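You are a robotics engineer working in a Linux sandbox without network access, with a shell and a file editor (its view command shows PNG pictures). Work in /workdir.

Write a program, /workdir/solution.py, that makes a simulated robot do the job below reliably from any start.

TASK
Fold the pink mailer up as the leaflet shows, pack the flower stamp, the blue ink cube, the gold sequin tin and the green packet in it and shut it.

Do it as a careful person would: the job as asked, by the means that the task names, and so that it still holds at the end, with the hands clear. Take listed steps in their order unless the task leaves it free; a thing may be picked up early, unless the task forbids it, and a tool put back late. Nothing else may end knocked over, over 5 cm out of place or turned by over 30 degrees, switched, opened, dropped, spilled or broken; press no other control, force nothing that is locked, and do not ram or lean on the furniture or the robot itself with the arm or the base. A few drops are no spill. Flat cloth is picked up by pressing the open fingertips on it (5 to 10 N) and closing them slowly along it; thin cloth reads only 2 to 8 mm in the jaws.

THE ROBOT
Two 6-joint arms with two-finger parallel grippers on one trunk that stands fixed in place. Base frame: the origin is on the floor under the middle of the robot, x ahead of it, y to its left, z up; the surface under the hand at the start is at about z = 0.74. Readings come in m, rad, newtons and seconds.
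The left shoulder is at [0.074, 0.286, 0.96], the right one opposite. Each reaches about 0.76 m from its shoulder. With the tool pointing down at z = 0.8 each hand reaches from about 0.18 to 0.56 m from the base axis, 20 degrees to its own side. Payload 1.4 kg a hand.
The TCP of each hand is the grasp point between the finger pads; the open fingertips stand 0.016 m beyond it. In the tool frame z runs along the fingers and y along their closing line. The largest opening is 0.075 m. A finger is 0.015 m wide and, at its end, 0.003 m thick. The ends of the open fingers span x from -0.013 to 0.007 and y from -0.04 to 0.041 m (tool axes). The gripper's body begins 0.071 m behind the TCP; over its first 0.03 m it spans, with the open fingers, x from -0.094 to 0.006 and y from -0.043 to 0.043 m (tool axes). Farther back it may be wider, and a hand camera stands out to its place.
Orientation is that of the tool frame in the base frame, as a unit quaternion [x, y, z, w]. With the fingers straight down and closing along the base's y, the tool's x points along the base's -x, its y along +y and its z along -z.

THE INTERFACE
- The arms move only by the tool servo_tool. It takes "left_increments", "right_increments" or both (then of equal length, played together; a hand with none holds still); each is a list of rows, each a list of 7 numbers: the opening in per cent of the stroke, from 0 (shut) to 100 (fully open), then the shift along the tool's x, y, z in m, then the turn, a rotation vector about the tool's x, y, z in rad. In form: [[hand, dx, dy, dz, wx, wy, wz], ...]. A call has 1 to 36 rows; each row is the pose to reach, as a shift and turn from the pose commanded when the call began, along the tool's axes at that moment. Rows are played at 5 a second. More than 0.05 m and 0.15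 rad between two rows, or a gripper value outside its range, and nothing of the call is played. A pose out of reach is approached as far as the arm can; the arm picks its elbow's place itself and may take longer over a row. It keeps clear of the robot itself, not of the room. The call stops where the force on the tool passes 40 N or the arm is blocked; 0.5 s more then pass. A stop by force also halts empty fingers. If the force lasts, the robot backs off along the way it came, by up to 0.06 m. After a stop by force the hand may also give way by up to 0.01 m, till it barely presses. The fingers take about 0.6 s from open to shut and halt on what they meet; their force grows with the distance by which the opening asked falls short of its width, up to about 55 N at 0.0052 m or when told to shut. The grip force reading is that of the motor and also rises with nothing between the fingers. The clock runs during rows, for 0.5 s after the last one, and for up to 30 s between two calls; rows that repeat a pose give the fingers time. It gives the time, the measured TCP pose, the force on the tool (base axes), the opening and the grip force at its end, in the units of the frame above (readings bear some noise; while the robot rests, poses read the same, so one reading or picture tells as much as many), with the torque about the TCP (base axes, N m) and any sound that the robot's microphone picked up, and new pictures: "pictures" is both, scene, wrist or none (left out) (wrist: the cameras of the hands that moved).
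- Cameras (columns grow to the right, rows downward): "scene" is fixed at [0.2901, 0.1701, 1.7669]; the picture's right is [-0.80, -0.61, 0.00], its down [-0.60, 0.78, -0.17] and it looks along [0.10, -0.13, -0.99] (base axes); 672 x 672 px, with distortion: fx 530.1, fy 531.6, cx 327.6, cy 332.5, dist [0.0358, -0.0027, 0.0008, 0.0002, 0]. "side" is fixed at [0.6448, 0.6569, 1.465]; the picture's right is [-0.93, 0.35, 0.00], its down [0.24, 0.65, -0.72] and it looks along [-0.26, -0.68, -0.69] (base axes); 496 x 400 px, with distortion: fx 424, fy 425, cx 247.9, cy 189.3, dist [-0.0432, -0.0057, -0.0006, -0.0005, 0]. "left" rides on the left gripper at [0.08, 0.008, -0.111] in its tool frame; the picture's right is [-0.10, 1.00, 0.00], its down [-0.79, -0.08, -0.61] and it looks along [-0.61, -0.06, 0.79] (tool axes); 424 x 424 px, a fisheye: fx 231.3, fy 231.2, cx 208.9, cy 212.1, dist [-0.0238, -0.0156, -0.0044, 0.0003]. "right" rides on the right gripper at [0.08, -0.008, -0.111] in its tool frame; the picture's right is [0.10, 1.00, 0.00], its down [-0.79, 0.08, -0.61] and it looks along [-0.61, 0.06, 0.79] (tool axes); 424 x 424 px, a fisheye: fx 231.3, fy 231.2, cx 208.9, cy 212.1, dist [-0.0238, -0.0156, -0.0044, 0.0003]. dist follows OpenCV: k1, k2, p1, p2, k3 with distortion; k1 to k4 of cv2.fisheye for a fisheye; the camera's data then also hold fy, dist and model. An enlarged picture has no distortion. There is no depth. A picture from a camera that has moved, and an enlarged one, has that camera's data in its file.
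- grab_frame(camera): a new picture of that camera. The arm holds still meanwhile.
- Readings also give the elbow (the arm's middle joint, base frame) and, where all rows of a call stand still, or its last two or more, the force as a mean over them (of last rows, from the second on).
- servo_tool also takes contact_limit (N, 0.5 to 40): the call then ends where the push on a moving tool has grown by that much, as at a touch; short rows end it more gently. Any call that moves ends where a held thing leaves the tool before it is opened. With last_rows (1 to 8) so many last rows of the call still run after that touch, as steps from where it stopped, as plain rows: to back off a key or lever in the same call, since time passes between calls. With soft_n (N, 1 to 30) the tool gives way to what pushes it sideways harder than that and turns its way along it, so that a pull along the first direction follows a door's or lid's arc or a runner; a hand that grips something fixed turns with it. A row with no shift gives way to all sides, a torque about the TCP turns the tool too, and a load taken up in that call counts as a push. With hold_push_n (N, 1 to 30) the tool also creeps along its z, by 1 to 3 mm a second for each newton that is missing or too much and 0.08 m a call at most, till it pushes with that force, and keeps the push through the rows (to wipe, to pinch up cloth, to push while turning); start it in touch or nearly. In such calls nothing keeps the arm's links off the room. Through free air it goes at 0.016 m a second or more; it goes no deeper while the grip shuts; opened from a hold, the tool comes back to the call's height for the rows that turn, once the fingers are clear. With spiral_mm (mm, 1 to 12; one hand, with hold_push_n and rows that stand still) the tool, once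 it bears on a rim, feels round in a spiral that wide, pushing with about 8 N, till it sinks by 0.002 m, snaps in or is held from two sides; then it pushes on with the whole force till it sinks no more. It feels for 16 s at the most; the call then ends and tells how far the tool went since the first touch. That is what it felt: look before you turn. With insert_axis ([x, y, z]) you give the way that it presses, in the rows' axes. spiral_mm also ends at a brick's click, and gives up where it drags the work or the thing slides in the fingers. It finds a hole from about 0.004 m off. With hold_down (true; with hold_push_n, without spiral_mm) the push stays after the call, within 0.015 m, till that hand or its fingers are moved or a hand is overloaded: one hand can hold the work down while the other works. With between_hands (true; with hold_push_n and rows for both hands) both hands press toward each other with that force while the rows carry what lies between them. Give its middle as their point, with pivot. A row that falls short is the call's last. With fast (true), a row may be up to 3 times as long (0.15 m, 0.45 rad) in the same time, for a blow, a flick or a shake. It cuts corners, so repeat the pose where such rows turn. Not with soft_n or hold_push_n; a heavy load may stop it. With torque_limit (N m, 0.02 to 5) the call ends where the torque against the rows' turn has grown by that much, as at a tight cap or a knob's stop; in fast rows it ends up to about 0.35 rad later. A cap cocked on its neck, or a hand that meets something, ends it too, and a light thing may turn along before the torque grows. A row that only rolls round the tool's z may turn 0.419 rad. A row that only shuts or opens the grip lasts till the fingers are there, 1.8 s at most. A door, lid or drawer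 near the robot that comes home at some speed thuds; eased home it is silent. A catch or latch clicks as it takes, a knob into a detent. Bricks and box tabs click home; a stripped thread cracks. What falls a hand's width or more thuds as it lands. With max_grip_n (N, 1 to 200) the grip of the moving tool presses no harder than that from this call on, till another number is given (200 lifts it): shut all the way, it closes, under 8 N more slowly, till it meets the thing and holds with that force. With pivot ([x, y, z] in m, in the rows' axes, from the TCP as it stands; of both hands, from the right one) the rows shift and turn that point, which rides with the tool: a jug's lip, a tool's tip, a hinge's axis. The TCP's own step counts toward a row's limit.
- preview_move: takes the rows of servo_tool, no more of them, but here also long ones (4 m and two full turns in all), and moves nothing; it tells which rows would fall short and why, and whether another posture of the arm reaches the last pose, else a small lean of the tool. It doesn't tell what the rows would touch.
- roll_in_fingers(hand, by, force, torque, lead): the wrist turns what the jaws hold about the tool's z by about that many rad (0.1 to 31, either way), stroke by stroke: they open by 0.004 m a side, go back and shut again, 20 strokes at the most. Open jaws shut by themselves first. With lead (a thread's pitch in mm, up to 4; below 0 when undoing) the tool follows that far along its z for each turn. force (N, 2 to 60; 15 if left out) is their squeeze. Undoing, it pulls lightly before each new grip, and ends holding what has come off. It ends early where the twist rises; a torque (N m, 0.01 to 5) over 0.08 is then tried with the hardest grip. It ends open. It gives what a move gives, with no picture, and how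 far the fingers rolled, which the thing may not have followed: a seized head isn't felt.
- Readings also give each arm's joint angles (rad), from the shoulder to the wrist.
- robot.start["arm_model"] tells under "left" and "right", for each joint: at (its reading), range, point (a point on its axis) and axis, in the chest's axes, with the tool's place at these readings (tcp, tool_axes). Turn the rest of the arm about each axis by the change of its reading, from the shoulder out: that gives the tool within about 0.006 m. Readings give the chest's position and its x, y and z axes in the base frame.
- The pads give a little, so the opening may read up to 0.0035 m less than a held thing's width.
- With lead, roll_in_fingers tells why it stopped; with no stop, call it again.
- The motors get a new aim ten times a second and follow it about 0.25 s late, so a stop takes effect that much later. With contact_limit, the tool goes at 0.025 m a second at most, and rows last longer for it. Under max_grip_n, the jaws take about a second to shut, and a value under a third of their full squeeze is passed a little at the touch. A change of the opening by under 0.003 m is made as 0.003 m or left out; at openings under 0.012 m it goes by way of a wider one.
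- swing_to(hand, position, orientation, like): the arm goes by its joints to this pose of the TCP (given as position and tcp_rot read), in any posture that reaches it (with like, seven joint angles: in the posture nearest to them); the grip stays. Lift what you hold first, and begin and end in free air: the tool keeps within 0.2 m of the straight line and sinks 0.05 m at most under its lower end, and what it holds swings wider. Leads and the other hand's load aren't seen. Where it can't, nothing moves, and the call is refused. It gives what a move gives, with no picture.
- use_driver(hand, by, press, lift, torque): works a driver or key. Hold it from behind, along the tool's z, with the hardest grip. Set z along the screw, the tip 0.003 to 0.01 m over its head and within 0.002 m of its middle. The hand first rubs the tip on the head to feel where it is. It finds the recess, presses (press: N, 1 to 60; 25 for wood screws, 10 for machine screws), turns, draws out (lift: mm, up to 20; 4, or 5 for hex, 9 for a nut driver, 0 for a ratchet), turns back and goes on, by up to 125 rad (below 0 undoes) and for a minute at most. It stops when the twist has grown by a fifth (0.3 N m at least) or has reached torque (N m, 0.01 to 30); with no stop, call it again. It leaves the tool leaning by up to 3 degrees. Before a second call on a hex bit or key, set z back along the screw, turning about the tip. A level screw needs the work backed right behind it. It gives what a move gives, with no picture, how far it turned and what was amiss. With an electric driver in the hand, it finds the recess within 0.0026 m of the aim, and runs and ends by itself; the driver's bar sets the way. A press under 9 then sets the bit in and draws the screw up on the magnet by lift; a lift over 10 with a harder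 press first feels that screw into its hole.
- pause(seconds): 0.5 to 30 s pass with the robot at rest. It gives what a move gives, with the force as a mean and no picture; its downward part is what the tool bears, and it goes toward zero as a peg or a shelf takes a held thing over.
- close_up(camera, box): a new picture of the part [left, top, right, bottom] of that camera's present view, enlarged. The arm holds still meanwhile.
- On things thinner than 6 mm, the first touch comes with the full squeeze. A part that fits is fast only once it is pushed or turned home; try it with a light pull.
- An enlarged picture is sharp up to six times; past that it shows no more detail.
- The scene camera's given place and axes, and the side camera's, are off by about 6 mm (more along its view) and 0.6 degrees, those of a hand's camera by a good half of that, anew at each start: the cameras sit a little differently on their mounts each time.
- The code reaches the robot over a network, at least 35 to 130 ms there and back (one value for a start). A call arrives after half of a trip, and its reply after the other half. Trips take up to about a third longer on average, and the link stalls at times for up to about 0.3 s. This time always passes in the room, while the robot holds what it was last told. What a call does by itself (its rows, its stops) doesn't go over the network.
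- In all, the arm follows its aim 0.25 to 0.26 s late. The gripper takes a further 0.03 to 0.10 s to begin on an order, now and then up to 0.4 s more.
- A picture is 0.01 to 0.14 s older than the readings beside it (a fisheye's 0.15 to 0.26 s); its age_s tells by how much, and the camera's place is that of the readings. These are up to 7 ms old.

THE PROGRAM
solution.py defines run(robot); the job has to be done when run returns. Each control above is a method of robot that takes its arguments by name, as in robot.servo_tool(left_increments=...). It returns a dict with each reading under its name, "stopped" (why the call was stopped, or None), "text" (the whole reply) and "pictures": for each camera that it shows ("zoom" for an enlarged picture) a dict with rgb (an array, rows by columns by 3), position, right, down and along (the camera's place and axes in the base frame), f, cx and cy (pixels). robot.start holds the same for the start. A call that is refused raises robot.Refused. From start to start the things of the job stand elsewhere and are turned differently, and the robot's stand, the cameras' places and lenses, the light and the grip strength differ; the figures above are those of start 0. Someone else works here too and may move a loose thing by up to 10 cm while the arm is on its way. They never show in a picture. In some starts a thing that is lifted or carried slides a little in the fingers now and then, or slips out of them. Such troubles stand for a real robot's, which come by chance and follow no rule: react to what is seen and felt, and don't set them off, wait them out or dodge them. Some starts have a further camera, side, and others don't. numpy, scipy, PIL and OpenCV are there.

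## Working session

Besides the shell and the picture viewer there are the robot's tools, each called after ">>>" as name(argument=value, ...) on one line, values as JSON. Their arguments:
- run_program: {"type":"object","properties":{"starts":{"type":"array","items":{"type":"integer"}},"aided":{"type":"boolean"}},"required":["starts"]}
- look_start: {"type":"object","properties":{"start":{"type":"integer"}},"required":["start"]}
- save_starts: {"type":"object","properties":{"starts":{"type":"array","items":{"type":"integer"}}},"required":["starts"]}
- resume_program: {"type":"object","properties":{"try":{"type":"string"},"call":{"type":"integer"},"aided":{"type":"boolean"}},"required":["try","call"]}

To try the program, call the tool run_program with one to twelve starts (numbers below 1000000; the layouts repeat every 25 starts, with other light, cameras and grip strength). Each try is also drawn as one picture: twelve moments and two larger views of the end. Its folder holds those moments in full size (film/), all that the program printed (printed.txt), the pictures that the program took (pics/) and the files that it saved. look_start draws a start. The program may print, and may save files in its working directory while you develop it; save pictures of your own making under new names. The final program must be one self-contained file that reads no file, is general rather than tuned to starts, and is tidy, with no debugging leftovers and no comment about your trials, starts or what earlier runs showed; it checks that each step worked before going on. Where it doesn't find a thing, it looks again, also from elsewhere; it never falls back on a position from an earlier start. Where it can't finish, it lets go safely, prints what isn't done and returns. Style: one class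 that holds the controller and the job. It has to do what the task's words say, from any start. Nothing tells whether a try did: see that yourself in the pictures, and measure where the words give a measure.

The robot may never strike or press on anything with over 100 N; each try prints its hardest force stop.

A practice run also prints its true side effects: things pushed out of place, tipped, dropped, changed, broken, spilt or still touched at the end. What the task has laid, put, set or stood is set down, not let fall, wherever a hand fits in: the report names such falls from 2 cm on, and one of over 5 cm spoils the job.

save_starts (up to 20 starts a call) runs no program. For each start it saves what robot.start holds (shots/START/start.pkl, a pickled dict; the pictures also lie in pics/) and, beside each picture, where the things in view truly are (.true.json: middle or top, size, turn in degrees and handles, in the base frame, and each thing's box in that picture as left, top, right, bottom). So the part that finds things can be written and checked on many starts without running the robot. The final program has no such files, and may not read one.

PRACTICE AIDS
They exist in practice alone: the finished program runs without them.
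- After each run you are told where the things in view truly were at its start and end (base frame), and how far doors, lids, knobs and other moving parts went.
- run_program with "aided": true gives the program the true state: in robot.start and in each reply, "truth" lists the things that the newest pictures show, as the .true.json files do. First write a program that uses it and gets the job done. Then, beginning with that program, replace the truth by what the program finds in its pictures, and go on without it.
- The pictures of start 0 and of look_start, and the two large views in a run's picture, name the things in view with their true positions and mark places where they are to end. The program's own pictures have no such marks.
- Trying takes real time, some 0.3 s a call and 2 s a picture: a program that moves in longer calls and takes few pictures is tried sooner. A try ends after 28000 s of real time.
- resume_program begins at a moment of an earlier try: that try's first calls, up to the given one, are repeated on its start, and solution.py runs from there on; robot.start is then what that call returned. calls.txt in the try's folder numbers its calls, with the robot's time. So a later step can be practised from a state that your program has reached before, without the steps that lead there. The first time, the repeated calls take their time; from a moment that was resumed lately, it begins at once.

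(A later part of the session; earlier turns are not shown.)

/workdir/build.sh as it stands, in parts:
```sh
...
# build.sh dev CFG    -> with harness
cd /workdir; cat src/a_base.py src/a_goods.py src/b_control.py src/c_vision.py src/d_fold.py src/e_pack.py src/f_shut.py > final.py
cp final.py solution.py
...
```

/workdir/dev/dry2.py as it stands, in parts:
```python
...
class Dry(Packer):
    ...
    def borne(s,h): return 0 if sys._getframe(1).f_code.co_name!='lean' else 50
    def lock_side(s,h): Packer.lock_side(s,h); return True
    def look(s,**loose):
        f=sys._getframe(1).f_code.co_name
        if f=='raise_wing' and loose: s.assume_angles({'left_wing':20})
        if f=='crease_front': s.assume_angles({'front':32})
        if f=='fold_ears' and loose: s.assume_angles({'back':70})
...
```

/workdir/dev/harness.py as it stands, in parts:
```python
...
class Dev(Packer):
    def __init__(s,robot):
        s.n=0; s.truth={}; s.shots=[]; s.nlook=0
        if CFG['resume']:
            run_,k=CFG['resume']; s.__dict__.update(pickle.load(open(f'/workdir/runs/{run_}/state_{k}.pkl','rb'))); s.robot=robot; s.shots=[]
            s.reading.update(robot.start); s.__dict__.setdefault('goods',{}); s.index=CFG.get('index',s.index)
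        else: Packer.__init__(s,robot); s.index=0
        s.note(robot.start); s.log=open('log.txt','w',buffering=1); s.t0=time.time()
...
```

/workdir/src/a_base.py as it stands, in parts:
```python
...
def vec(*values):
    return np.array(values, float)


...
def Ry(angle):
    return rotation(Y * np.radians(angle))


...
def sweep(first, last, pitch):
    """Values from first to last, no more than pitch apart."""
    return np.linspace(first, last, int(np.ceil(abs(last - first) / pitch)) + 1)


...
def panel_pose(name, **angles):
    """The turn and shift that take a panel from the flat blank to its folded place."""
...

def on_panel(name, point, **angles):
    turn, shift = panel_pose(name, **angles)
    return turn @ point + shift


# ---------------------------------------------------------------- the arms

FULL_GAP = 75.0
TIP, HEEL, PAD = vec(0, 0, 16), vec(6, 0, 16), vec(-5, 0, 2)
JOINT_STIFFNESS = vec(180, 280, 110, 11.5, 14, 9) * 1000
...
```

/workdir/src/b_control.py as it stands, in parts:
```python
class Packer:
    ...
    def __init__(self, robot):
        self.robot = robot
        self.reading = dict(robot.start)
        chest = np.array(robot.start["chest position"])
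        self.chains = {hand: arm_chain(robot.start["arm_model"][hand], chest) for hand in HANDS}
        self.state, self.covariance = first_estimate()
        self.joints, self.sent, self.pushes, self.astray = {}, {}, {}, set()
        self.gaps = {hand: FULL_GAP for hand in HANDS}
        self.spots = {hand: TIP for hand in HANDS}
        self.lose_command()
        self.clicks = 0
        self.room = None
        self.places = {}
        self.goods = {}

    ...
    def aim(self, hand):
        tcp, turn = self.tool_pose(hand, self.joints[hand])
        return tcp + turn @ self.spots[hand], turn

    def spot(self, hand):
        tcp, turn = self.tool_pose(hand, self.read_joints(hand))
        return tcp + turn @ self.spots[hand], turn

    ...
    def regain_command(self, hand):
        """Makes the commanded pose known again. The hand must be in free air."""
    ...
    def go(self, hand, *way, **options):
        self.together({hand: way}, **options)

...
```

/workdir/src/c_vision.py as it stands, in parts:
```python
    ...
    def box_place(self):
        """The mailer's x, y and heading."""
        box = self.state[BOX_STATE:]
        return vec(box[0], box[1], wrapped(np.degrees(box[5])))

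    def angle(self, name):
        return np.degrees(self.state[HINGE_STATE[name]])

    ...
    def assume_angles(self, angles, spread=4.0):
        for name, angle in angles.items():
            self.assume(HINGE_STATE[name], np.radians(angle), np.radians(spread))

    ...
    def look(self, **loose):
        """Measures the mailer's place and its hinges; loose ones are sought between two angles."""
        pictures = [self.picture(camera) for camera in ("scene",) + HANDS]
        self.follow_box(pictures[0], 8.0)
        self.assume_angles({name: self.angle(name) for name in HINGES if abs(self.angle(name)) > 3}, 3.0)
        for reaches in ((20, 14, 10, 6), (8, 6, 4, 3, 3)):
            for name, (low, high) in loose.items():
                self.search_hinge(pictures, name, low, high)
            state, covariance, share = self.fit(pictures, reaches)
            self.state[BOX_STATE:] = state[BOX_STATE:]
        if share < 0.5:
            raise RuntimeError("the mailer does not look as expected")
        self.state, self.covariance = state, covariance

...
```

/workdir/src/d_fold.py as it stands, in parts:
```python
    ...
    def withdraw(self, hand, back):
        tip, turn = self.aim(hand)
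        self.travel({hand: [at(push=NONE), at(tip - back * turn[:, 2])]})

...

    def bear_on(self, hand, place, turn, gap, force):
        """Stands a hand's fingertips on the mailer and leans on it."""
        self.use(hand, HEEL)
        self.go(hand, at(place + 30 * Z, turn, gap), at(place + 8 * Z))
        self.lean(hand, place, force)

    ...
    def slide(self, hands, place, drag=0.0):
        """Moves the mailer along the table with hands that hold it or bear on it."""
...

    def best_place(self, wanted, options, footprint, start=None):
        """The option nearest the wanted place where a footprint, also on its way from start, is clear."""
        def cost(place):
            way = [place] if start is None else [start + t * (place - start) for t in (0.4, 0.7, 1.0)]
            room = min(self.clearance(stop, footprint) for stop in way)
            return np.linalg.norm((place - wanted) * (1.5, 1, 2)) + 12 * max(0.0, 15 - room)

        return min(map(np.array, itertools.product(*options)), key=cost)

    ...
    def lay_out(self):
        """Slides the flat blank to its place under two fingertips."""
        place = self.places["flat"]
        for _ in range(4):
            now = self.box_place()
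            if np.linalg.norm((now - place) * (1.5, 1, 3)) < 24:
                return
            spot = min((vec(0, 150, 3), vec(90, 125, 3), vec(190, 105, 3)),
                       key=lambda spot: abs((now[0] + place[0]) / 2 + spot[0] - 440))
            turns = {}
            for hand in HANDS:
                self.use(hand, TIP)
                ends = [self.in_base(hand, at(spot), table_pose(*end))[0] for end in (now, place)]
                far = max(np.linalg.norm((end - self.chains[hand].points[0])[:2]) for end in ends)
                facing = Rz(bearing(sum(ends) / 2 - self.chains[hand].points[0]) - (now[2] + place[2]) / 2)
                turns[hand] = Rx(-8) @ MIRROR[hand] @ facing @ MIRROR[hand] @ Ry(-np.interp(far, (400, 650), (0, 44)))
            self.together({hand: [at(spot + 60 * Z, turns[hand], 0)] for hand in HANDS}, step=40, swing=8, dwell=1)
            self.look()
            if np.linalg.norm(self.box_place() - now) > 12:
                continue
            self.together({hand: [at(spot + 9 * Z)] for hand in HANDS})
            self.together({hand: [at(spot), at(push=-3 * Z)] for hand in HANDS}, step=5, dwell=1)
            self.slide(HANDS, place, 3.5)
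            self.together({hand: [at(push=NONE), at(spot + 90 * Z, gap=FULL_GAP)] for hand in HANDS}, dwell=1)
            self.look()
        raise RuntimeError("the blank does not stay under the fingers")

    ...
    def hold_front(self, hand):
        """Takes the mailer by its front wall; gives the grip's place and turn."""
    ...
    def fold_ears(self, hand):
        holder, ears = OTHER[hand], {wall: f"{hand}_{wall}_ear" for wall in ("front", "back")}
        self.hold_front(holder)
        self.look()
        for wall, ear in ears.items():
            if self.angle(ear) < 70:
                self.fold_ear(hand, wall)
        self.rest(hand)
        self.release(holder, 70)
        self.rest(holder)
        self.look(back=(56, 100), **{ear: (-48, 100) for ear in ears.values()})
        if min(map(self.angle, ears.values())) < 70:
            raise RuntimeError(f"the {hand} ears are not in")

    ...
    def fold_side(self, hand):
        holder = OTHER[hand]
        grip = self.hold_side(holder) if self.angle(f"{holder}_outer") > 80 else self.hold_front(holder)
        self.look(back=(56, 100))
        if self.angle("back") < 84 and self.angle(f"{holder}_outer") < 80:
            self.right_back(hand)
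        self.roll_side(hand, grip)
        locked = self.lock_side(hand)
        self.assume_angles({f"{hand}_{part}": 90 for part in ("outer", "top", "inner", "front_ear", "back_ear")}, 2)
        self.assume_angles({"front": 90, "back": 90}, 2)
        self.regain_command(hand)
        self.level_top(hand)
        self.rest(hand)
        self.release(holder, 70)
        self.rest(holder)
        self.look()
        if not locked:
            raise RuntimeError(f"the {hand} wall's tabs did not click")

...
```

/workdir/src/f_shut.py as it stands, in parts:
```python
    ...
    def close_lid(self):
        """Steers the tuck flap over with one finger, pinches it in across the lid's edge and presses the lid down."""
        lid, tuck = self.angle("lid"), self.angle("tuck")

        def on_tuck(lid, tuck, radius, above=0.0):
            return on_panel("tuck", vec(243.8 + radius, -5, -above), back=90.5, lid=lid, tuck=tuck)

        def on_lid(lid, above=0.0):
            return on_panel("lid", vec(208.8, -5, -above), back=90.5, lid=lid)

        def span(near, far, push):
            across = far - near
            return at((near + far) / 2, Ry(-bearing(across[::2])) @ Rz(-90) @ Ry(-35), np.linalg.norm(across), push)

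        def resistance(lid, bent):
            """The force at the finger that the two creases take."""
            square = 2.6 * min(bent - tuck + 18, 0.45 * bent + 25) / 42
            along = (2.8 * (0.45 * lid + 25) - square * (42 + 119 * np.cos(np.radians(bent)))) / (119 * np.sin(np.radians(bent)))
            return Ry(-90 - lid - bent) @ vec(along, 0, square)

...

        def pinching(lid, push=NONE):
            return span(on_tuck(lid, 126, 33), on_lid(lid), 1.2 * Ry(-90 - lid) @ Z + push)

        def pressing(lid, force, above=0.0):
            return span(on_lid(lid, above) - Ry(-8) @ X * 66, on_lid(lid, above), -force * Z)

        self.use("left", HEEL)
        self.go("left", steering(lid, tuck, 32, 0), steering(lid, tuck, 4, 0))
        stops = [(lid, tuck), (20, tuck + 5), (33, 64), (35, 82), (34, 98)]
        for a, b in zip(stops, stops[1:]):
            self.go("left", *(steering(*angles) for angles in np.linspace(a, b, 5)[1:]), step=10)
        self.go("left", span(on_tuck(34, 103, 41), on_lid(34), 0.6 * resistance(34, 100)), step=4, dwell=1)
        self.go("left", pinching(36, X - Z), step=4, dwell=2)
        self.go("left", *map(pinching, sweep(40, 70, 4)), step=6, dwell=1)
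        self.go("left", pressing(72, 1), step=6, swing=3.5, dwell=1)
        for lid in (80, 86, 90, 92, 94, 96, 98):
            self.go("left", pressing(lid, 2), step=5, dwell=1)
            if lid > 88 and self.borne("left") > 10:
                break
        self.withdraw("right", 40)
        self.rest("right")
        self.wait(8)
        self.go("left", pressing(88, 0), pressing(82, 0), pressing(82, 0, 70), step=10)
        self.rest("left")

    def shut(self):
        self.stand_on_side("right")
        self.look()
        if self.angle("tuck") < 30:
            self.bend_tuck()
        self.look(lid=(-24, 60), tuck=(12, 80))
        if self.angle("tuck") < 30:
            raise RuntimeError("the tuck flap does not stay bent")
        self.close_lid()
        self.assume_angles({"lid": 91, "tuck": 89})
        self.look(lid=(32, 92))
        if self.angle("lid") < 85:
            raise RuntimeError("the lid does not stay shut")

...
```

```bash
cd /workdir && cat src/e_pack.py && sed -n 1,200p src/a_goods.py
```

```text
    # -------------------------------------------------------------- packing

    def goods_view(self, camera):
        picture = self.picture(camera)
        return dict(self.view(picture), tints=tints(picture["colour"]))

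    def see(self, name, view, middles):
        """Notes where a good lies, if a view shows it near one of some places."""
        sight = np.inf if view["camera"] == "scene" else 330
        middles = [middle for middle in middles if np.linalg.norm((middle - view["place"])[:2]) < sight]
        found = locate(view, GOODS[name], middles, 100) if middles else None
        if found is None or found.share < (0.5 if np.linalg.norm(found.place - middles[0]) < 15 else 0.62):
            return False
        self.goods[name] = found
        return True

    def find(self, *names):
        """Looks for goods, and from elsewhere for those that stay hidden."""
        for poses in (None, ASIDE, AHEAD):
            if poses:
                self.rest(*HANDS)
                self.travel({hand: [poses[hand]] for hand in HANDS}, step=45, swing=8, dwell=1)
            for camera in ("scene", "right", "left"):
                view = self.goods_view(camera)
                names = [name for name in names
                         if not (name in self.goods and self.see(name, view, [self.goods[name].place])
                                 or self.see(name, view, WHOLE_TABLE))]
                if not names:
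                    return
        if not all(name in self.goods and self.is_packed(name) for name in names):
            raise RuntimeError(f"the {' and the '.join(names)} cannot be seen")

    def is_packed(self, name):
        x, y, _ = self.local("left", self.goods[name].place)
        return abs(x) < 56 and abs(y) < 86

    def box_points(self):
        return np.vstack([PANELS[name].rim @ turn.T + shift for name, (turn, shift) in self.panel_poses(self.state).items()])

    def choose_grip(self, name, box_points, hands=HANDS):
        """The best way to take a good: within reach, clear of box and other goods, and leaning as its slot asks."""
        good, seen, grips = GOODS[name], self.goods[name], []
        others = [other.place + GOODS_HEIGHT * Z + disc(max(GOODS[its].size)) for its, other in self.goods.items() if its != name]
        points = np.vstack([box_points, *others])
        points = points[np.linalg.norm((points - seen.place)[:, :2], axis=1) < 260]
        for hand, yaw in itertools.product(hands, seen.yaw + np.arange(0, 360, 10)):
            off_course = abs(wrapped(yaw - bearing(seen.place - self.chains[hand].points[0])))
            quarters = round((yaw - seen.yaw) / 90)
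            askew = 0 if good.round else abs(yaw - seen.yaw - 90 * quarters)
            if askew > 20 or off_course > 75 or (MIRROR[hand] @ seen.place)[1] < -130:
                continue
            length, width = np.roll(good.size, quarters)
            gap = min(FULL_GAP, width + 22 + askew / 2)
            for pitch in sweep(0, 48, 4):
                tip, turn = seen.place + Z * (2.5 + 6 * np.sin(np.radians(pitch))), Rz(yaw) @ Ry(-pitch) @ DOWN
                room = hand_clearance(tip, turn, gap, points) if len(points) else np.inf
                cramped = max(0, 8 - room) + max(0, 232 - (tip - 190 * turn[:, 2])[0])
                cost = 0.7 * abs(pitch - good.pitch) + 1.5 * askew + 0.25 * off_course + 4 * cramped
                grips.append(SimpleNamespace(hand=hand, tip=tip, turn=turn, gap=gap, pitch=pitch, length=length,
                                             width=width, room=room, cost=cost))
        for hand in hands:
            self.use(hand, TIP)
        return next((grip for grip in sorted(grips, key=lambda grip: grip.cost)
                     if self.reaches(grip.hand, grip.tip, grip.turn, 3)), None)

    def pick(self, name):
        """Hovers over a good till the hand's camera shows it where it was expected, and lifts it."""
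        hovered = None
        for _ in range(6):
            grip = self.choose_grip(name, self.box_points())
            if grip is None:
                raise RuntimeError(f"the {name} is out of reach")
            hand = grip.hand
            if hovered and hovered.hand == hand and np.linalg.norm(hovered.tip - grip.tip) < 20:
                break
            if hovered and hovered.hand != hand:
                self.rest(hovered.hand)
            self.travel({hand: [at(grip.tip + 60 * Z, grip.turn, grip.gap)]}, step=40, swing=8, dwell=2, grip=200)
            hovered = grip
            if not self.see(name, self.goods_view(hand), [self.goods[name].place]):
                hovered = None
                self.rest(hand)
                self.find(name)
        else:
            raise RuntimeError(f"the {name} is not where it is expected")
        self.travel({hand: [at(grip.tip + 30 * Z, grip.turn, grip.gap), at(grip.tip + 12 * Z), at(grip.tip)]}, step=15, dwell=1)
        self.travel({hand: [at(gap=0)]}, dwell=5, grip=15)
        self.check_hold(grip)
        self.travel({hand: [at(grip.tip + 30 * Z)]}, step=15)
        self.check_hold(grip)
        return grip

    def check_hold(self, grip):
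        if not grip.width - 8 < self.gap(grip.hand) < grip.width + 8:
            raise RuntimeError(f"the {grip.hand} hand does not hold the good")

    def set_down(self, grip, tip):
        """Lowers a held good till it bears, lets go of it and lifts the hand."""
        hand = grip.hand
        for height in (12, 5, 0, -3):
            self.travel({hand: [at(tip + height * Z)]}, step=8, dwell=1)
            if self.borne(hand) > 12:
                break
        self.travel({hand: [at(gap=max(self.gap(hand), grip.width) + 9)]}, dwell=3, grip=200)
        self.rise(hand, 100)

    def carry(self, name, deliver):
        """Picks a good up and has it delivered; after trouble it is set down where it was taken."""
        grip = self.pick(name)
        try:
            deliver(name, grip)
        except RuntimeError:
            if grip.width - 8 < self.gap(grip.hand) < grip.width + 3:
                self.rise(grip.hand, 100)
                self.travel({grip.hand: [at(grip.tip + 90 * Z, grip.turn)]})
                self.set_down(grip, grip.tip)
            raise

    def park(self, name, grip):
        """Sets a held good down on a free spot on its hand's side."""
        wanted, options = {"left": ((340, 540), (sweep(320, 440, 20), sweep(520, 600, 20))),
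                           "right": ((460, -280), (sweep(360, 560, 20), sweep(-400, -200, 20)))}[grip.hand]
        others = [other.place[:2] for its, other in self.goods.items() if its != name]
        free = [(x, y) for x, y in itertools.product(*options) if np.linalg.norm(vec(x, y) - others, axis=1).min() > 90]
        x, y = min(free, key=lambda spot: np.linalg.norm(np.subtract(spot, wanted))
                   + 12 * max(0.0, 15 - self.clearance((*spot, 0), disc(100))))
        tip = vec(x, y, grip.tip[2] - self.goods[name].place[2] + TABLE)
        turn = Rz(bearing(tip - self.chains[grip.hand].points[0])) @ Ry(-min(grip.pitch, 40)) @ DOWN
        self.travel({grip.hand: [at(vec(440, (grip.tip[1] + y) / 2, tip[2] + 45)), at(tip + 30 * Z, turn)]})
        self.check_hold(grip)
        self.set_down(grip, tip)
        self.goods[name].place = vec(x, y, TABLE)

    def fetch_far_goods(self):
        """Moves goods aside that the raised lid would later shield from the hands."""
        origin, axes = table_pose(*self.places["pack"])
        poses = {name: panel_pose(name, back=90, lid=-15) for name in ("lid", "tuck", "left_wing", "right_wing")}
        lid = np.vstack([(PANELS[name].rim @ turn.T + shift) @ axes.T + origin for name, (turn, shift) in poses.items()])
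        self.find(*GOODS)
        for name in sorted(GOODS, key=lambda name: self.goods[name].place[0]):
            side = "left" if self.goods[name].place[1] > origin[1] + 100 else "right"
            grip = self.choose_grip(name, lid, [side])
            if grip is None or grip.room < 0:
                self.carry(name, self.park)
                self.rest(*HANDS)
                self.find(name)

    def put_in(self, name, grip):
        """Takes a held good over the side wall and sets it down in its slot."""
        hand, good = grip.hand, GOODS[name]
        beside = vec(-25, max(200, self.local(hand, grip.tip)[1]), 45)
        self.go(hand, at(beside * (1, 0, 1) + Y * min(beside[1], 230), Ry(-good.pitch)), dwell=1)
        self.check_hold(grip)
        self.look()
        slot = MIRROR[hand] @ vec(3 + good.row * (51 - grip.length / 2), 34 * good.column, 3 + grip.tip[2] - self.goods[name].place[2])
        over = slot + vec(-10 * good.row, 0, 88)
        turn = self.posture(hand, (slot, over), (Rz(-yaw) @ Ry(-good.pitch - more) for more in (0, 5, 10) for yaw in (0, 8, 16)))
        self.go(hand, at((-25, 170, over[2]), turn), at(over * (0, 1, 1) - 25 * X), at(over))
        self.check_hold(grip)
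        self.go(hand, at(over - 62 * Z), step=15)
        self.set_down(grip, self.in_base(hand, at(slot))[0])
        self.goods[name].place = self.in_base(hand, at(slot * (1, 1, 0)))[0]
        self.go(hand, at((-25, 100, 115)))

    def pack(self, name):
        self.find(name)
        if not self.is_packed(name):
            self.carry(name, self.put_in)
            self.rest(*HANDS)
            self.find(name)
        if not self.is_packed(name):
            raise RuntimeError(f"the {name} is not in the box")
# Colours are log(red / green), log(blue / green) and half the log of the lightness.
BLUE, LETTERS, GREEN, GOLD = (-0.24, 0.48, -0.13), (-0.1, 0.25, 0.05), (-0.3, -0.65, -0.18), (0.25, -0.65, -0.08)
WOOD, FLOWER, LABEL = (0.19, -0.33, 0.12), (0.28, -0.36, -0.5), (0.09, -0.17, 0.16)
SUPPORTS = {9.0: (0.19, -0.33, -0.03), 0.0: (-0.03, -0.14, -0.15), 3.0: (0.39, -0.03, -0.08)}
SHADE = (0.06, -0.08, -0.35)
GOODS_HEIGHT = 17.0


def oblong(length, width):
    return vec((1, 1, 0), (-1, 1, 0), (-1, -1, 0), (1, -1, 0)) * (length / 2, width / 2, 0)


def disc(width):
    return np.array([Rz(angle) @ X * width / 2 for angle in range(0, 360, 15)])


def good(size, row, column, *marks):
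    """A thing to pack: its size, its slot in the box, and the shapes and colours of its body and print."""
    return SimpleNamespace(size=size, row=row, column=column, pitch=40 if row > 0 else 15,
                           marks=marks, round=len(marks[0][0]) > 4)


GOODS = {
    "flower stamp": good((50, 36), 1, 1, (oblong(50, 36), WOOD), (disc(21), FLOWER), (disc(6), WOOD)),
    "blue ink cube": good((36, 36), 1, -1, (oblong(36, 36), BLUE), (disc(22), LETTERS)),
    "gold sequin tin": good((46, 46), -1, 1, (disc(46), GOLD), (disc(35), LABEL)),
    "green packet": good((54, 36), -1, -1, (oblong(54, 36), GREEN), (oblong(46, 28), LABEL)),
}


def tints(colour):
    red, green, blue = np.log(colour + 8).transpose(2, 0, 1)
    return np.dstack([red - green, blue - green, (red + green + blue) / 6])


def likeness(good, yaw, support, foot, pitch):
    """How a good looks on the level of its top, where its foot appears shifted."""
    half = int((np.hypot(*good.size) / 2 + 1) / pitch)
    image = np.full((6 * half + 3, 6 * half + 3, 3), SUPPORTS[support], np.float32)
    marks = [(shape @ Rz(yaw).T, colour) for shape, colour in good.marks]
    body, colour = marks[0]
    for shape, colour in [(np.vstack([body, body + foot]), np.add(colour, SHADE))] + marks:
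        pixels = shape[:, 1::-1] * 3 / pitch + 3 * half + 1
        fill(image, cv2.convexHull(pixels.astype(np.float32))[:, 0], tuple(colour))
    return cv2.GaussianBlur(cv2.resize(image, None, fx=1 / 3, fy=1 / 3, interpolation=cv2.INTER_AREA), (0, 0), 2.4 / pitch)


def match_good(view, good, support, middle, reach, pitch, yaws):
    """The place around middle where a good fits a view best, with the share of its looks that is seen there."""
    top = TABLE + support + GOODS_HEIGHT
    xs, ys = (middle[i] + np.arange(-reach - 36, reach + 37, pitch) for i in range(2))
    above = cv2.GaussianBlur(from_above(view, view["tints"], xs, ys, top), (0, 0), 1.2 / pitch)
    foot = (view["place"] - middle) * (1, 1, 0) * GOODS_HEIGHT / (view["place"][2] - TABLE - support)
    models = [likeness(good, yaw, support, foot, pitch) for yaw in yaws]
    half = len(models[0]) // 2
    mean, square = (cv2.blur(image, models[0].shape[:2])[half:-half, half:-half] for image in (above, above ** 2))
    off_colour = ((mean - models[0].mean((0, 1)))[..., :2] ** 2).sum(2)
    spread = np.sqrt((square - mean ** 2).sum(2) + 0.3 * off_colour + 0.003)
    scores = np.array([cv2.matchTemplate(above, model, cv2.TM_CCOEFF) / np.sqrt(model.var((0, 1)).sum())
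                       for model in models]) / spread / (2 * half + 1) ** 2
    k, i, j = np.unravel_index(scores.argmax(), scores.shape)
    return SimpleNamespace(share=scores[k, i, j], yaw=yaws[k], place=vec(xs[i + half], ys[j + half], TABLE + support))


def support_at(view, place):
    """The height of what lies round a place, told by its colour."""
    ring = sample(view["tints"], project(view, place + disc(80))[None], 0.0)[0]
    return min(SUPPORTS, key=lambda support: np.median(np.linalg.norm((ring - SUPPORTS[support])[:, :2], axis=1)))


def locate(view, good, middles, reach):
    """The best fit of a good within reach of any of some places."""
    rough = [match_good(view, good, support, middle, reach, 3.0, range(0, 180, 20))
             for middle in middles for support in SUPPORTS]
    rough.sort(key=lambda one: -one.share)
    return max((match_good(view, good, support_at(view, one.place), one.place, 18, 1.0, range(0, 180, 5))
                for one in rough[:3]), key=lambda one: one.share)


def hand_clearance(tip, turn, gap, points):
    """How far some points stay from the blocks that make up fingers, gripper and camera."""
    blocks = [((-20, 6), gap / 2 + 6, (0, 29)), ((-60, 6), gap / 2 + 12, (29, 42)), ((-92, 6), gap / 2 + 16, (42, 87)),
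              ((-94, 35), 43, (87, 235)), ((0, 107), 25, (118, 140))]
    local = (points - tip) @ turn * (1, 1, -1)
    return min(np.maximum(vec(xs[0], -y, zs[0]) - local, local - vec(xs[1], y, zs[1])).max(1).min()
               for xs, y, zs in blocks)


WHOLE_TABLE = [vec(x, y, TABLE) for x in (240, 430, 620) for y in range(-500, 600, 190)]
ASIDE = {"left": at((300, 400, 980), DOWN, FULL_GAP), "right": at((280, -330, 980), DOWN, FULL_GAP)}
AHEAD = {"left": at((460, 400, 940), Ry(-15) @ DOWN, FULL_GAP), "right": at((470, -350, 940), Ry(-15) @ DOWN, FULL_GAP)}
```

```bash
cd /workdir && python3 - <<'EOF'
def rep(p,old,new):
    s=open(p).read(); assert s.count(old)==1,(p,old,s.count(old)); open(p,'w').write(s.replace(old,new))
rep('src/b_control.py' if 'self.clicks = 0' in open('src/b_control.py').read() else 'src/a_base.py',"        self.clicks = 0\n","        self.clicks = 0\n        self.locked = []\n")
rep('src/c_vision.py',"if abs(self.angle(name)) > 3}, 3.0)\n","if abs(self.angle(name)) > 3}, 3.0)\n        self.assume_angles(dict.fromkeys(self.locked, 90), 0.5)\n")
rep('src/d_fold.py','''        locked = self.lock_side(hand)
        self.assume_angles({f"{hand}_{part}": 90 for part in ("outer", "top", "inner", "front_ear", "back_ear")}, 2)
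        self.assume_angles({"front": 90, "back": 90}, 2)
        self.regain_command(hand)
''','''        if not self.lock_side(hand):
            raise RuntimeError(f"the {hand} wall's tabs did not click")
        self.locked += [f"{hand}_{part}" for part in ("outer", "top", "inner", "front_ear", "back_ear")]
        self.assume_angles({"front": 90, "back": 90}, 2)
        self.regain_command(hand)
''')
rep('src/d_fold.py','''        self.look()
        if not locked:
            raise RuntimeError(f"the {hand} wall's tabs did not click")
''','''        self.look()
''')
rep('src/d_fold.py','''        self.hold_front(holder)
        self.look()
''','''        self.hold_front(holder)
        if self.off_place("fold") > 30:
            self.slide([holder], self.places["fold"])
        self.look()
''')
rep('src/d_fold.py','''    def best_place(''','''    def off_place(self, name):
        return np.linalg.norm((self.box_place() - self.places[name]) * (1.5, 1, 3))

    def best_place(''')
rep('src/d_fold.py','''            if np.linalg.norm((now - place) * (1.5, 1, 3)) < 24:
''','''            if self.off_place("flat") < 24:
''')
p='src/f_shut.py'
rep(p,'''        lid, tuck = self.angle("lid"), self.angle("tuck")

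        def on_tuck''','''        lid_rest, tuck_rest = self.angle("lid"), self.angle("tuck")
        ajar = np.clip(lid_rest, 34, 52)

        def on_tuck''')
s=open(p).read()
old=s[s.index("        def resistance("):s.index("        def pinching(")]
rep(p,old,'''        def resistance(lid, tuck):
            """The force at the finger that the two creases take."""
            square = crease_torque(tuck, tuck_rest) / 42
            along = (crease_torque(lid, lid_rest) - square * (42 + 119 * np.cos(np.radians(tuck)))) / (119 * np.sin(np.radians(tuck)))
            return Ry(-90 - lid - tuck) @ vec(along, 0, square)

        def steering(lid, tuck, above=0.0, share=0.8):
            slope = np.interp(min(lid, 34) + tuck, (40, 75, 100, 132), (0, -14, -14, 2)) + max(0.0, lid - 34)
            near = on_tuck(lid, tuck, 42, above)
            return span(near, near + Ry(-slope) @ X * np.interp(tuck, (65, 98), (75, 62)), share * resistance(lid, tuck))

''')
s=open(p).read()
old=s[s.index('        self.go("left", steering(lid, tuck, 32, 0)'):s.index('        self.withdraw("right", 40)')]
rep(p,old,'''        self.go("left", steering(lid_rest, tuck_rest, 32, 0), steering(lid_rest, tuck_rest, 4, 0))
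        stops = [(lid_rest, tuck_rest), (max(lid_rest, 20), tuck_rest + 5), (ajar - 1, max(tuck_rest + 10, 64)), (ajar + 1, 82), (ajar, 98)]
        for a, b in zip(stops, stops[1:]):
            self.go("left", *(steering(*angles) for angles in np.linspace(a, b, 5)[1:]), step=10)
            self.check_way("left")
        self.go("left", span(on_tuck(ajar, 103, 41), on_lid(ajar), 0.6 * resistance(ajar, 100)), step=4, dwell=1)
        self.go("left", pinching(ajar + 2, X - Z), step=4, dwell=2)
        for lids in np.array_split(sweep(ajar + 6, 70, 4), 2):
            self.check_way("left", 22)
            self.go("left", *map(pinching, lids), step=6)
        self.go("left", pinching(70), pressing(72, 1), step=6, swing=3.5, dwell=1)
        for lid in (80, 86, 90, 92, 94, 96, 98):
            self.check_way("left")
            self.go("left", pressing(lid, 2), step=5, dwell=1)
            if self.borne("left") > 10:
                break
''')
rep(p,'''        self.look(lid=(32, 92))
''','''        self.look(lid=(-24, 92), tuck=(36, 92))
''')
rep('src/d_fold.py','''    def bear_on(''','''    def check_way(self, hand, most=17.0):
        if np.linalg.norm(self.spot(hand)[0] - self.aim(hand)[0]) > most:
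            raise RuntimeError(f"the {hand} hand is held up")

    def bear_on(''')
rep('src/a_base.py','''def on_panel(name, point, **angles):
    turn, shift = panel_pose(name, **angles)
    return turn @ point + shift
''','''def on_panel(name, point, **angles):
    turn, shift = panel_pose(name, **angles)
    return turn @ point + shift


def crease_torque(angle, rest):
    """What it takes, in N mm, to bend a crease of the lid from its rest to an angle."""
    return 2.7 * min(angle - rest + 18, 0.45 * angle + 25)
''')
EOF
sed -i "s/s.__dict__.setdefault('goods',{});/s.__dict__.setdefault('goods',{}); s.__dict__.setdefault('locked',[]);/" dev/harness.py
./build.sh; python3 dev/dry2.py | head -1;  ./build.sh dev "loud=False"
```

```text
all fold_front:l=0/x205 bend_tuck:l=4
```

>>> run_program(starts=[0,1,2,3,5,6,7,8,11,16], aided=true)

```text
start 0: the program ran to its end; ended at 143 s after 135 calls; force stops 0; side effects: none; picture: runs/100_start0/film.png
truly, at the start (base frame, m): pink mailer middle [0.308, 0.145, 0.741], turned -109.0 degrees; flower stamp middle [0.435, -0.31, 0.757], turned 41.0 degrees; pink mailer inside top [0.312, 0.144, 0.743], turned -109.0 degrees; blue ink cube middle [0.393, -0.25, 0.757], turned 27.0 degrees; gold sequin tin middle [0.35, -0.189, 0.757], turned 35.0 degrees; green packet middle [0.308, -0.13, 0.757], turned 39.0 degrees; swap goods board middle [0.372, -0.22, 0.744], turned 35.0 degrees; pink mailer right outer wall middle [0.265, 0.023, 0.741], turned to 0.0 degrees (shut 90.0, open 0.0); pink mailer right wall top middle [0.254, -0.01, 0.741], turned to 0.0 degrees (shut 90.0, open 0.0); pink mailer right front ear middle [0.181, 0.06, 0.741], turned to -0.0 degrees (shut 90.0, open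 0.0); pink mailer right inner wall middle [0.242, -0.043, 0.741], turned to 0.0 degrees (shut 90.0, open 0.0); pink mailer right back ear middle [0.354, -0.001, 0.741], turned to 0.0 degrees (shut 90.0, open 0.0); pink mailer front wall middle [0.22, 0.176, 0.741], turned to 0.0 degrees (shut 90.0, open 0.0); pink mailer back wall middle [0.396, 0.115, 0.741], turned to -0.0 degrees (shut 90.0, open 0.0); pink mailer right lid wing middle [0.447, -0.02, 0.741], turned to 0.0 degrees (shut 90.0, open 0.0); pink mailer lid middle [0.482, 0.084, 0.741], turned to -0.0 degrees (shut 90.0, open 0.0)
truly, at the end (base frame, m): pink mailer middle [0.365, 0.191, 0.742], turned -72.0 degrees; flower stamp middle [0.435, -0.31, 0.757], turned 41.0 degrees; pink mailer inside top [0.369, 0.193, 0.743], turned -72.0 degrees; blue ink cube middle [0.393, -0.25, 0.757], turned 27.0 degrees; gold sequin tin middle [0.351, -0.19, 0.757], turned 35.0 degrees; green packet middle [0.309, -0.13, 0.757], turned 39.0 degrees; pink mailer left inner wall middle [0.304, 0.381, 0.742], turned to -0.0 degrees (shut 90.0, open 0.0); pink mailer right inner wall middle [0.427, 0.002, 0.742], turned to 0.0 degrees (shut 90.0, open 0.0); pink mailer left wall top middle [0.314, 0.348, 0.742], turned to -0.0 degrees (shut 90.0, open 0.0); pink mailer right wall top middle [0.416, 0.035, 0.742], turned to -0.0 degrees (shut 90.0, open 0.0); pink mailer left outer wall middle [0.325, 0.315, 0.742], turned to 0.0 degrees (shut 90.0, open 0.0); pink mailer left back ear middle [0.415, 0.336, 0.742], turned to 0.0 degrees (shut 90.0, open 0.0); pink mailer right outer wall middle [0.406, 0.068, 0.742], turned to 0.0 degrees (shut 90.0, open 0.0); pink mailer right front ear middle [0.316, 0.047,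 0.742], turned to 0.0 degrees (shut 90.0, open 0.0); pink mailer left front ear middle [0.24, 0.279, 0.742], turned to 0.0 degrees (shut 90.0, open 0.0); pink mailer right back ear middle [0.49, 0.103, 0.742], turned to 0.0 degrees (shut 90.0, open 0.0)
truly, parts that move: pink mailer right outer wall turns from 90 (shut) to 0 (open) degrees: 0 at the start, 0 to 0 on the way, 0 at the end; pink mailer right wall top turns from 90 (shut) to 0 (open) degrees: 0 at the start, 0 to 0 on the way, -0 at the end; pink mailer right front ear turns from 90 (shut) to 0 (open) degrees: -0 at the start, -0 to -0 on the way, 0 at the end; pink mailer right inner wall turns from 90 (shut) to 0 (open) degrees: 0 at the start, 0 to 0 on the way, 0 at the end; pink mailer right back ear turns from 90 (shut) to 0 (open) degrees: 0 at the start, -0.1 to 0 on the way, 0 at the end; pink mailer front wall turns from 90 (shut) to 0 (open) degrees: 0 at the start, 0 to 0 on the way, 0 at the end; pink mailer back wall turns from 90 (shut) to 0 (open) degrees: -0 at the start, -0 to -0 on the way, -0 at the end; pink mailer right lid wing turns from 90 (shut) to 0 (open) degrees: 0 at the start, 0 to 0.1 on the way, 0 at the end
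== 0 finding the blank @0 t=0.0 real=0
   {'fold': [410.0, 120.0, 7.0], 'flat': [375.0, 190.0, 20.0], 'pack': [405.0, 60.0, 8.0]} [312.8 145.2 -19.2] [308. 145. -19.   0.]
== 1 fetching far goods @22 t=18.8 real=30
== 2 laying the blank out @28 t=33.7 real=64
Trouble with laying the blank out: the blank does not stay under the fingers.
== 3 the back wall @105 t=111.7 real=167
Trouble with the back wall: the right hand does not reach the mailer.
Trouble with the back wall: the right hand does not reach the mailer.
Trouble with the back wall: the right hand does not reach the mailer.
GAVE UP

start 1: the program ran to its end; ended at 736 s after 460 calls; force stops 0; side effects: none; picture: runs/100_start1/film.png
truly, at the start (base frame, m): pink mailer middle [0.326, 0.139, 0.741], turned -107.0 degrees; flower stamp middle [0.449, -0.343, 0.757], turned 68.0 degrees; pink mailer inside top [0.33, 0.138, 0.743], turned -107.0 degrees; blue ink cube middle [0.385, -0.309, 0.757], turned 54.0 degrees; gold sequin tin middle [0.32, -0.274, 0.757], turned 62.0 degrees; green packet middle [0.255, -0.239, 0.757], turned 66.0 degrees; pink mailer right outer wall middle [0.287, 0.015, 0.741], turned to 0.0 degrees (shut 90.0, open 0.0); swap goods board middle [0.352, -0.291, 0.744], turned 62.0 degrees; pink mailer right wall top middle [0.277, -0.018, 0.741], turned to 0.0 degrees (shut 90.0, open 0.0); pink mailer right inner wall middle [0.267, -0.051, 0.741], turned to 0.0 degrees (shut 90.0, open 0.0); pink mailer right front ear middle [0.202, 0.049, 0.741], turned to -0.0 degrees (shut 90.0, open 0.0); pink mailer right back ear middle [0.377, -0.005, 0.741], turned to 0.0 degrees (shut 90.0, open 0.0); pink mailer front wall middle [0.237, 0.167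, 0.741], turned to 0.0 degrees (shut 90.0, open 0.0); pink mailer back wall middle [0.415, 0.111, 0.741], turned to -0.0 degrees (shut 90.0, open 0.0); pink mailer right lid wing middle [0.47, -0.021, 0.741], turned to 0.0 degrees (shut 90.0, open 0.0); pink mailer lid middle [0.502, 0.084, 0.741], turned to -0.0 degrees (shut 90.0, open 0.0)
truly, at the end (base frame, m): pink mailer middle [0.418, 0.08, 0.741], turned -84.0 degrees; flower stamp middle [0.454, 0.12, 0.751], turned 97.0 degrees; pink mailer inside top [0.422, 0.08, 0.743], turned -84.0 degrees; blue ink cube middle [0.462, 0.05, 0.751], turned 96.0 degrees; gold sequin tin middle [0.387, 0.111, 0.751], turned 58.0 degrees; green packet middle [0.399, 0.044, 0.751], turned 6.0 degrees; pink mailer left lid wing middle [0.442, 0.17, 0.864], turned to 89.5 degrees (shut 90.0, open 0.0); pink mailer right lid wing middle [0.461, -0.004, 0.864], turned to 87.8 degrees (shut 90.0, open 0.0); pink mailer left wall top middle [0.407, 0.175, 0.804], turned to 92.6 degrees (shut 90.0, open 0.0); pink mailer right wall top middle [0.428, -0.015, 0.804], turned to 90.7 degrees (shut 90.0, open 0.0); pink mailer left outer wall middle [0.407, 0.178, 0.773], turned to 89.6 degrees (shut 90.0, open 0.0); pink mailer right outer wall middle [0.428, -0.018, 0.773], turned to 89.6 degrees (shut 90.0, open 0.0); pink mailer left inner wall middle [0.408, 0.171, 0.773], turned to 86.7 degrees (shut 90.0, open 0.0); pink mailer right front ear middle [0.394, -0.018, 0.772], turned to 89.5 degrees (shut 90.0, open 0.0); pink mailer left front ear middle [0.374, 0.171, 0.772], turned to 89.5 degrees (shut 90.0, open 0.0); pink mailer right inner wall middle [0.428, -0.011, 0.773], turned to 88.7 degrees (shut 90.0, open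 0.0)
truly, parts that move: pink mailer right outer wall turns from 90 (shut) to 0 (open) degrees: 0 at the start, -9.8 to 90.4 on the way, 89.6 at the end; pink mailer right wall top turns from 90 (shut) to 0 (open) degrees: 0 at the start, -0.4 to 97.9 on the way, 90.7 at the end; pink mailer right inner wall turns from 90 (shut) to 0 (open) degrees: 0 at the start, 0 to 109.2 on the way, 88.7 at the end; pink mailer right front ear turns from 90 (shut) to 0 (open) degrees: -0 at the start, -63.2 to 153.4 on the way, 89.5 at the end; pink mailer right back ear turns from 90 (shut) to 0 (open) degrees: 0 at the start, -70.3 to 145.8 on the way, 89.5 at the end; pink mailer front wall turns from 90 (shut) to 0 (open) degrees: 0 at the start, 0 to 156.3 on the way, 90 at the end; pink mailer back wall turns from 90 (shut) to 0 (open) degrees: -0 at the start, -0.1 to 92.2 on the way, 90.5 at the end; pink mailer right lid wing turns from 90 (shut) to 0 (open) degrees: 0 at the start, -2.2 to 150.7 on the way, 87.8 at the end
== 0 finding the blank @0 t=0.0 real=0
   {'fold': [410.0, 120.0, 7.0], 'flat': [355.0, 120.0, 4.0], 'pack': [405.0, 60.0, 8.0]} [319.7 142.2 -17.2] [326. 139. -17.   0.]
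== 1 fetching far goods @22 t=19.9 real=33
== 2 laying the blank out @28 t=34.9 real=58
== 3 the back wall @61 t=68.5 real=101
== 4 the front wall @123 t=169.6 real=242
== 5 the left ears @144 t=205.6 real=278
== 6 the right ears @165 t=254.7 real=345
== 7 the right wall @186 t=304.6 real=408
== 8 the left wall @229 t=370.5 real=501
== 9 bringing the box near @266 t=429.5 real=583
== 10 packing the flower stamp @277 t=446.9 real=602
== 11 packing the blue ink cube @303 t=485.6 real=641
== 12 packing the gold sequin tin @324 t=517.7 real=673
== 13 packing the green packet @345 t=548.6 real=703
== 14 the right wing @366 t=577.9 real=734
== 15 the left wing @386 t=619.2 real=799
== 16 shutting the lid @400 t=647.3 real=837
Trouble with shutting the lid: the left hand does not hold the card.
Trouble with shutting the lid: the left hand does not hold the card.
Trouble with shutting the lid: the left hand does not hold the card.
GAVE UP

start 2: the program ran to its end; ended at 761 s after 482 calls; force stops 0; side effects: none; picture: runs/100_start2/film.png
truly, at the start (base frame, m): pink mailer middle [0.369, 0.15, 0.741], turned -109.0 degrees; flower stamp middle [0.366, -0.232, 0.757], turned -55.0 degrees; pink mailer inside top [0.373, 0.149, 0.743], turned -109.0 degrees; blue ink cube middle [0.43, -0.197, 0.757], turned -69.0 degrees; gold sequin tin middle [0.495, -0.161, 0.757], turned -61.0 degrees; green packet middle [0.559, -0.126, 0.757], turned -57.0 degrees; pink mailer front wall middle [0.281, 0.18, 0.741], turned to 0.0 degrees (shut 90.0, open 0.0); pink mailer right front ear middle [0.243, 0.064, 0.741], turned to -0.0 degrees (shut 90.0, open 0.0); pink mailer right outer wall middle [0.327, 0.027, 0.741], turned to 0.0 degrees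 (shut 90.0, open 0.0); swap goods board middle [0.462, -0.179, 0.744], turned -61.0 degrees; pink mailer right wall top middle [0.316, -0.006, 0.741], turned to 0.0 degrees (shut 90.0, open 0.0); pink mailer back wall middle [0.457, 0.12, 0.741], turned to -0.0 degrees (shut 90.0, open 0.0); pink mailer right back ear middle [0.416, 0.005, 0.741], turned to 0.0 degrees (shut 90.0, open 0.0); pink mailer right inner wall middle [0.305, -0.038, 0.741], turned to 0.0 degrees (shut 90.0, open 0.0); pink mailer left front ear middle [0.321, 0.296, 0.741], turned to -0.0 degrees (shut 90.0, open 0.0); pink mailer left outer wall middle [0.41, 0.273, 0.741], turned to 0.0 degrees (shut 90.0, open 0.0)
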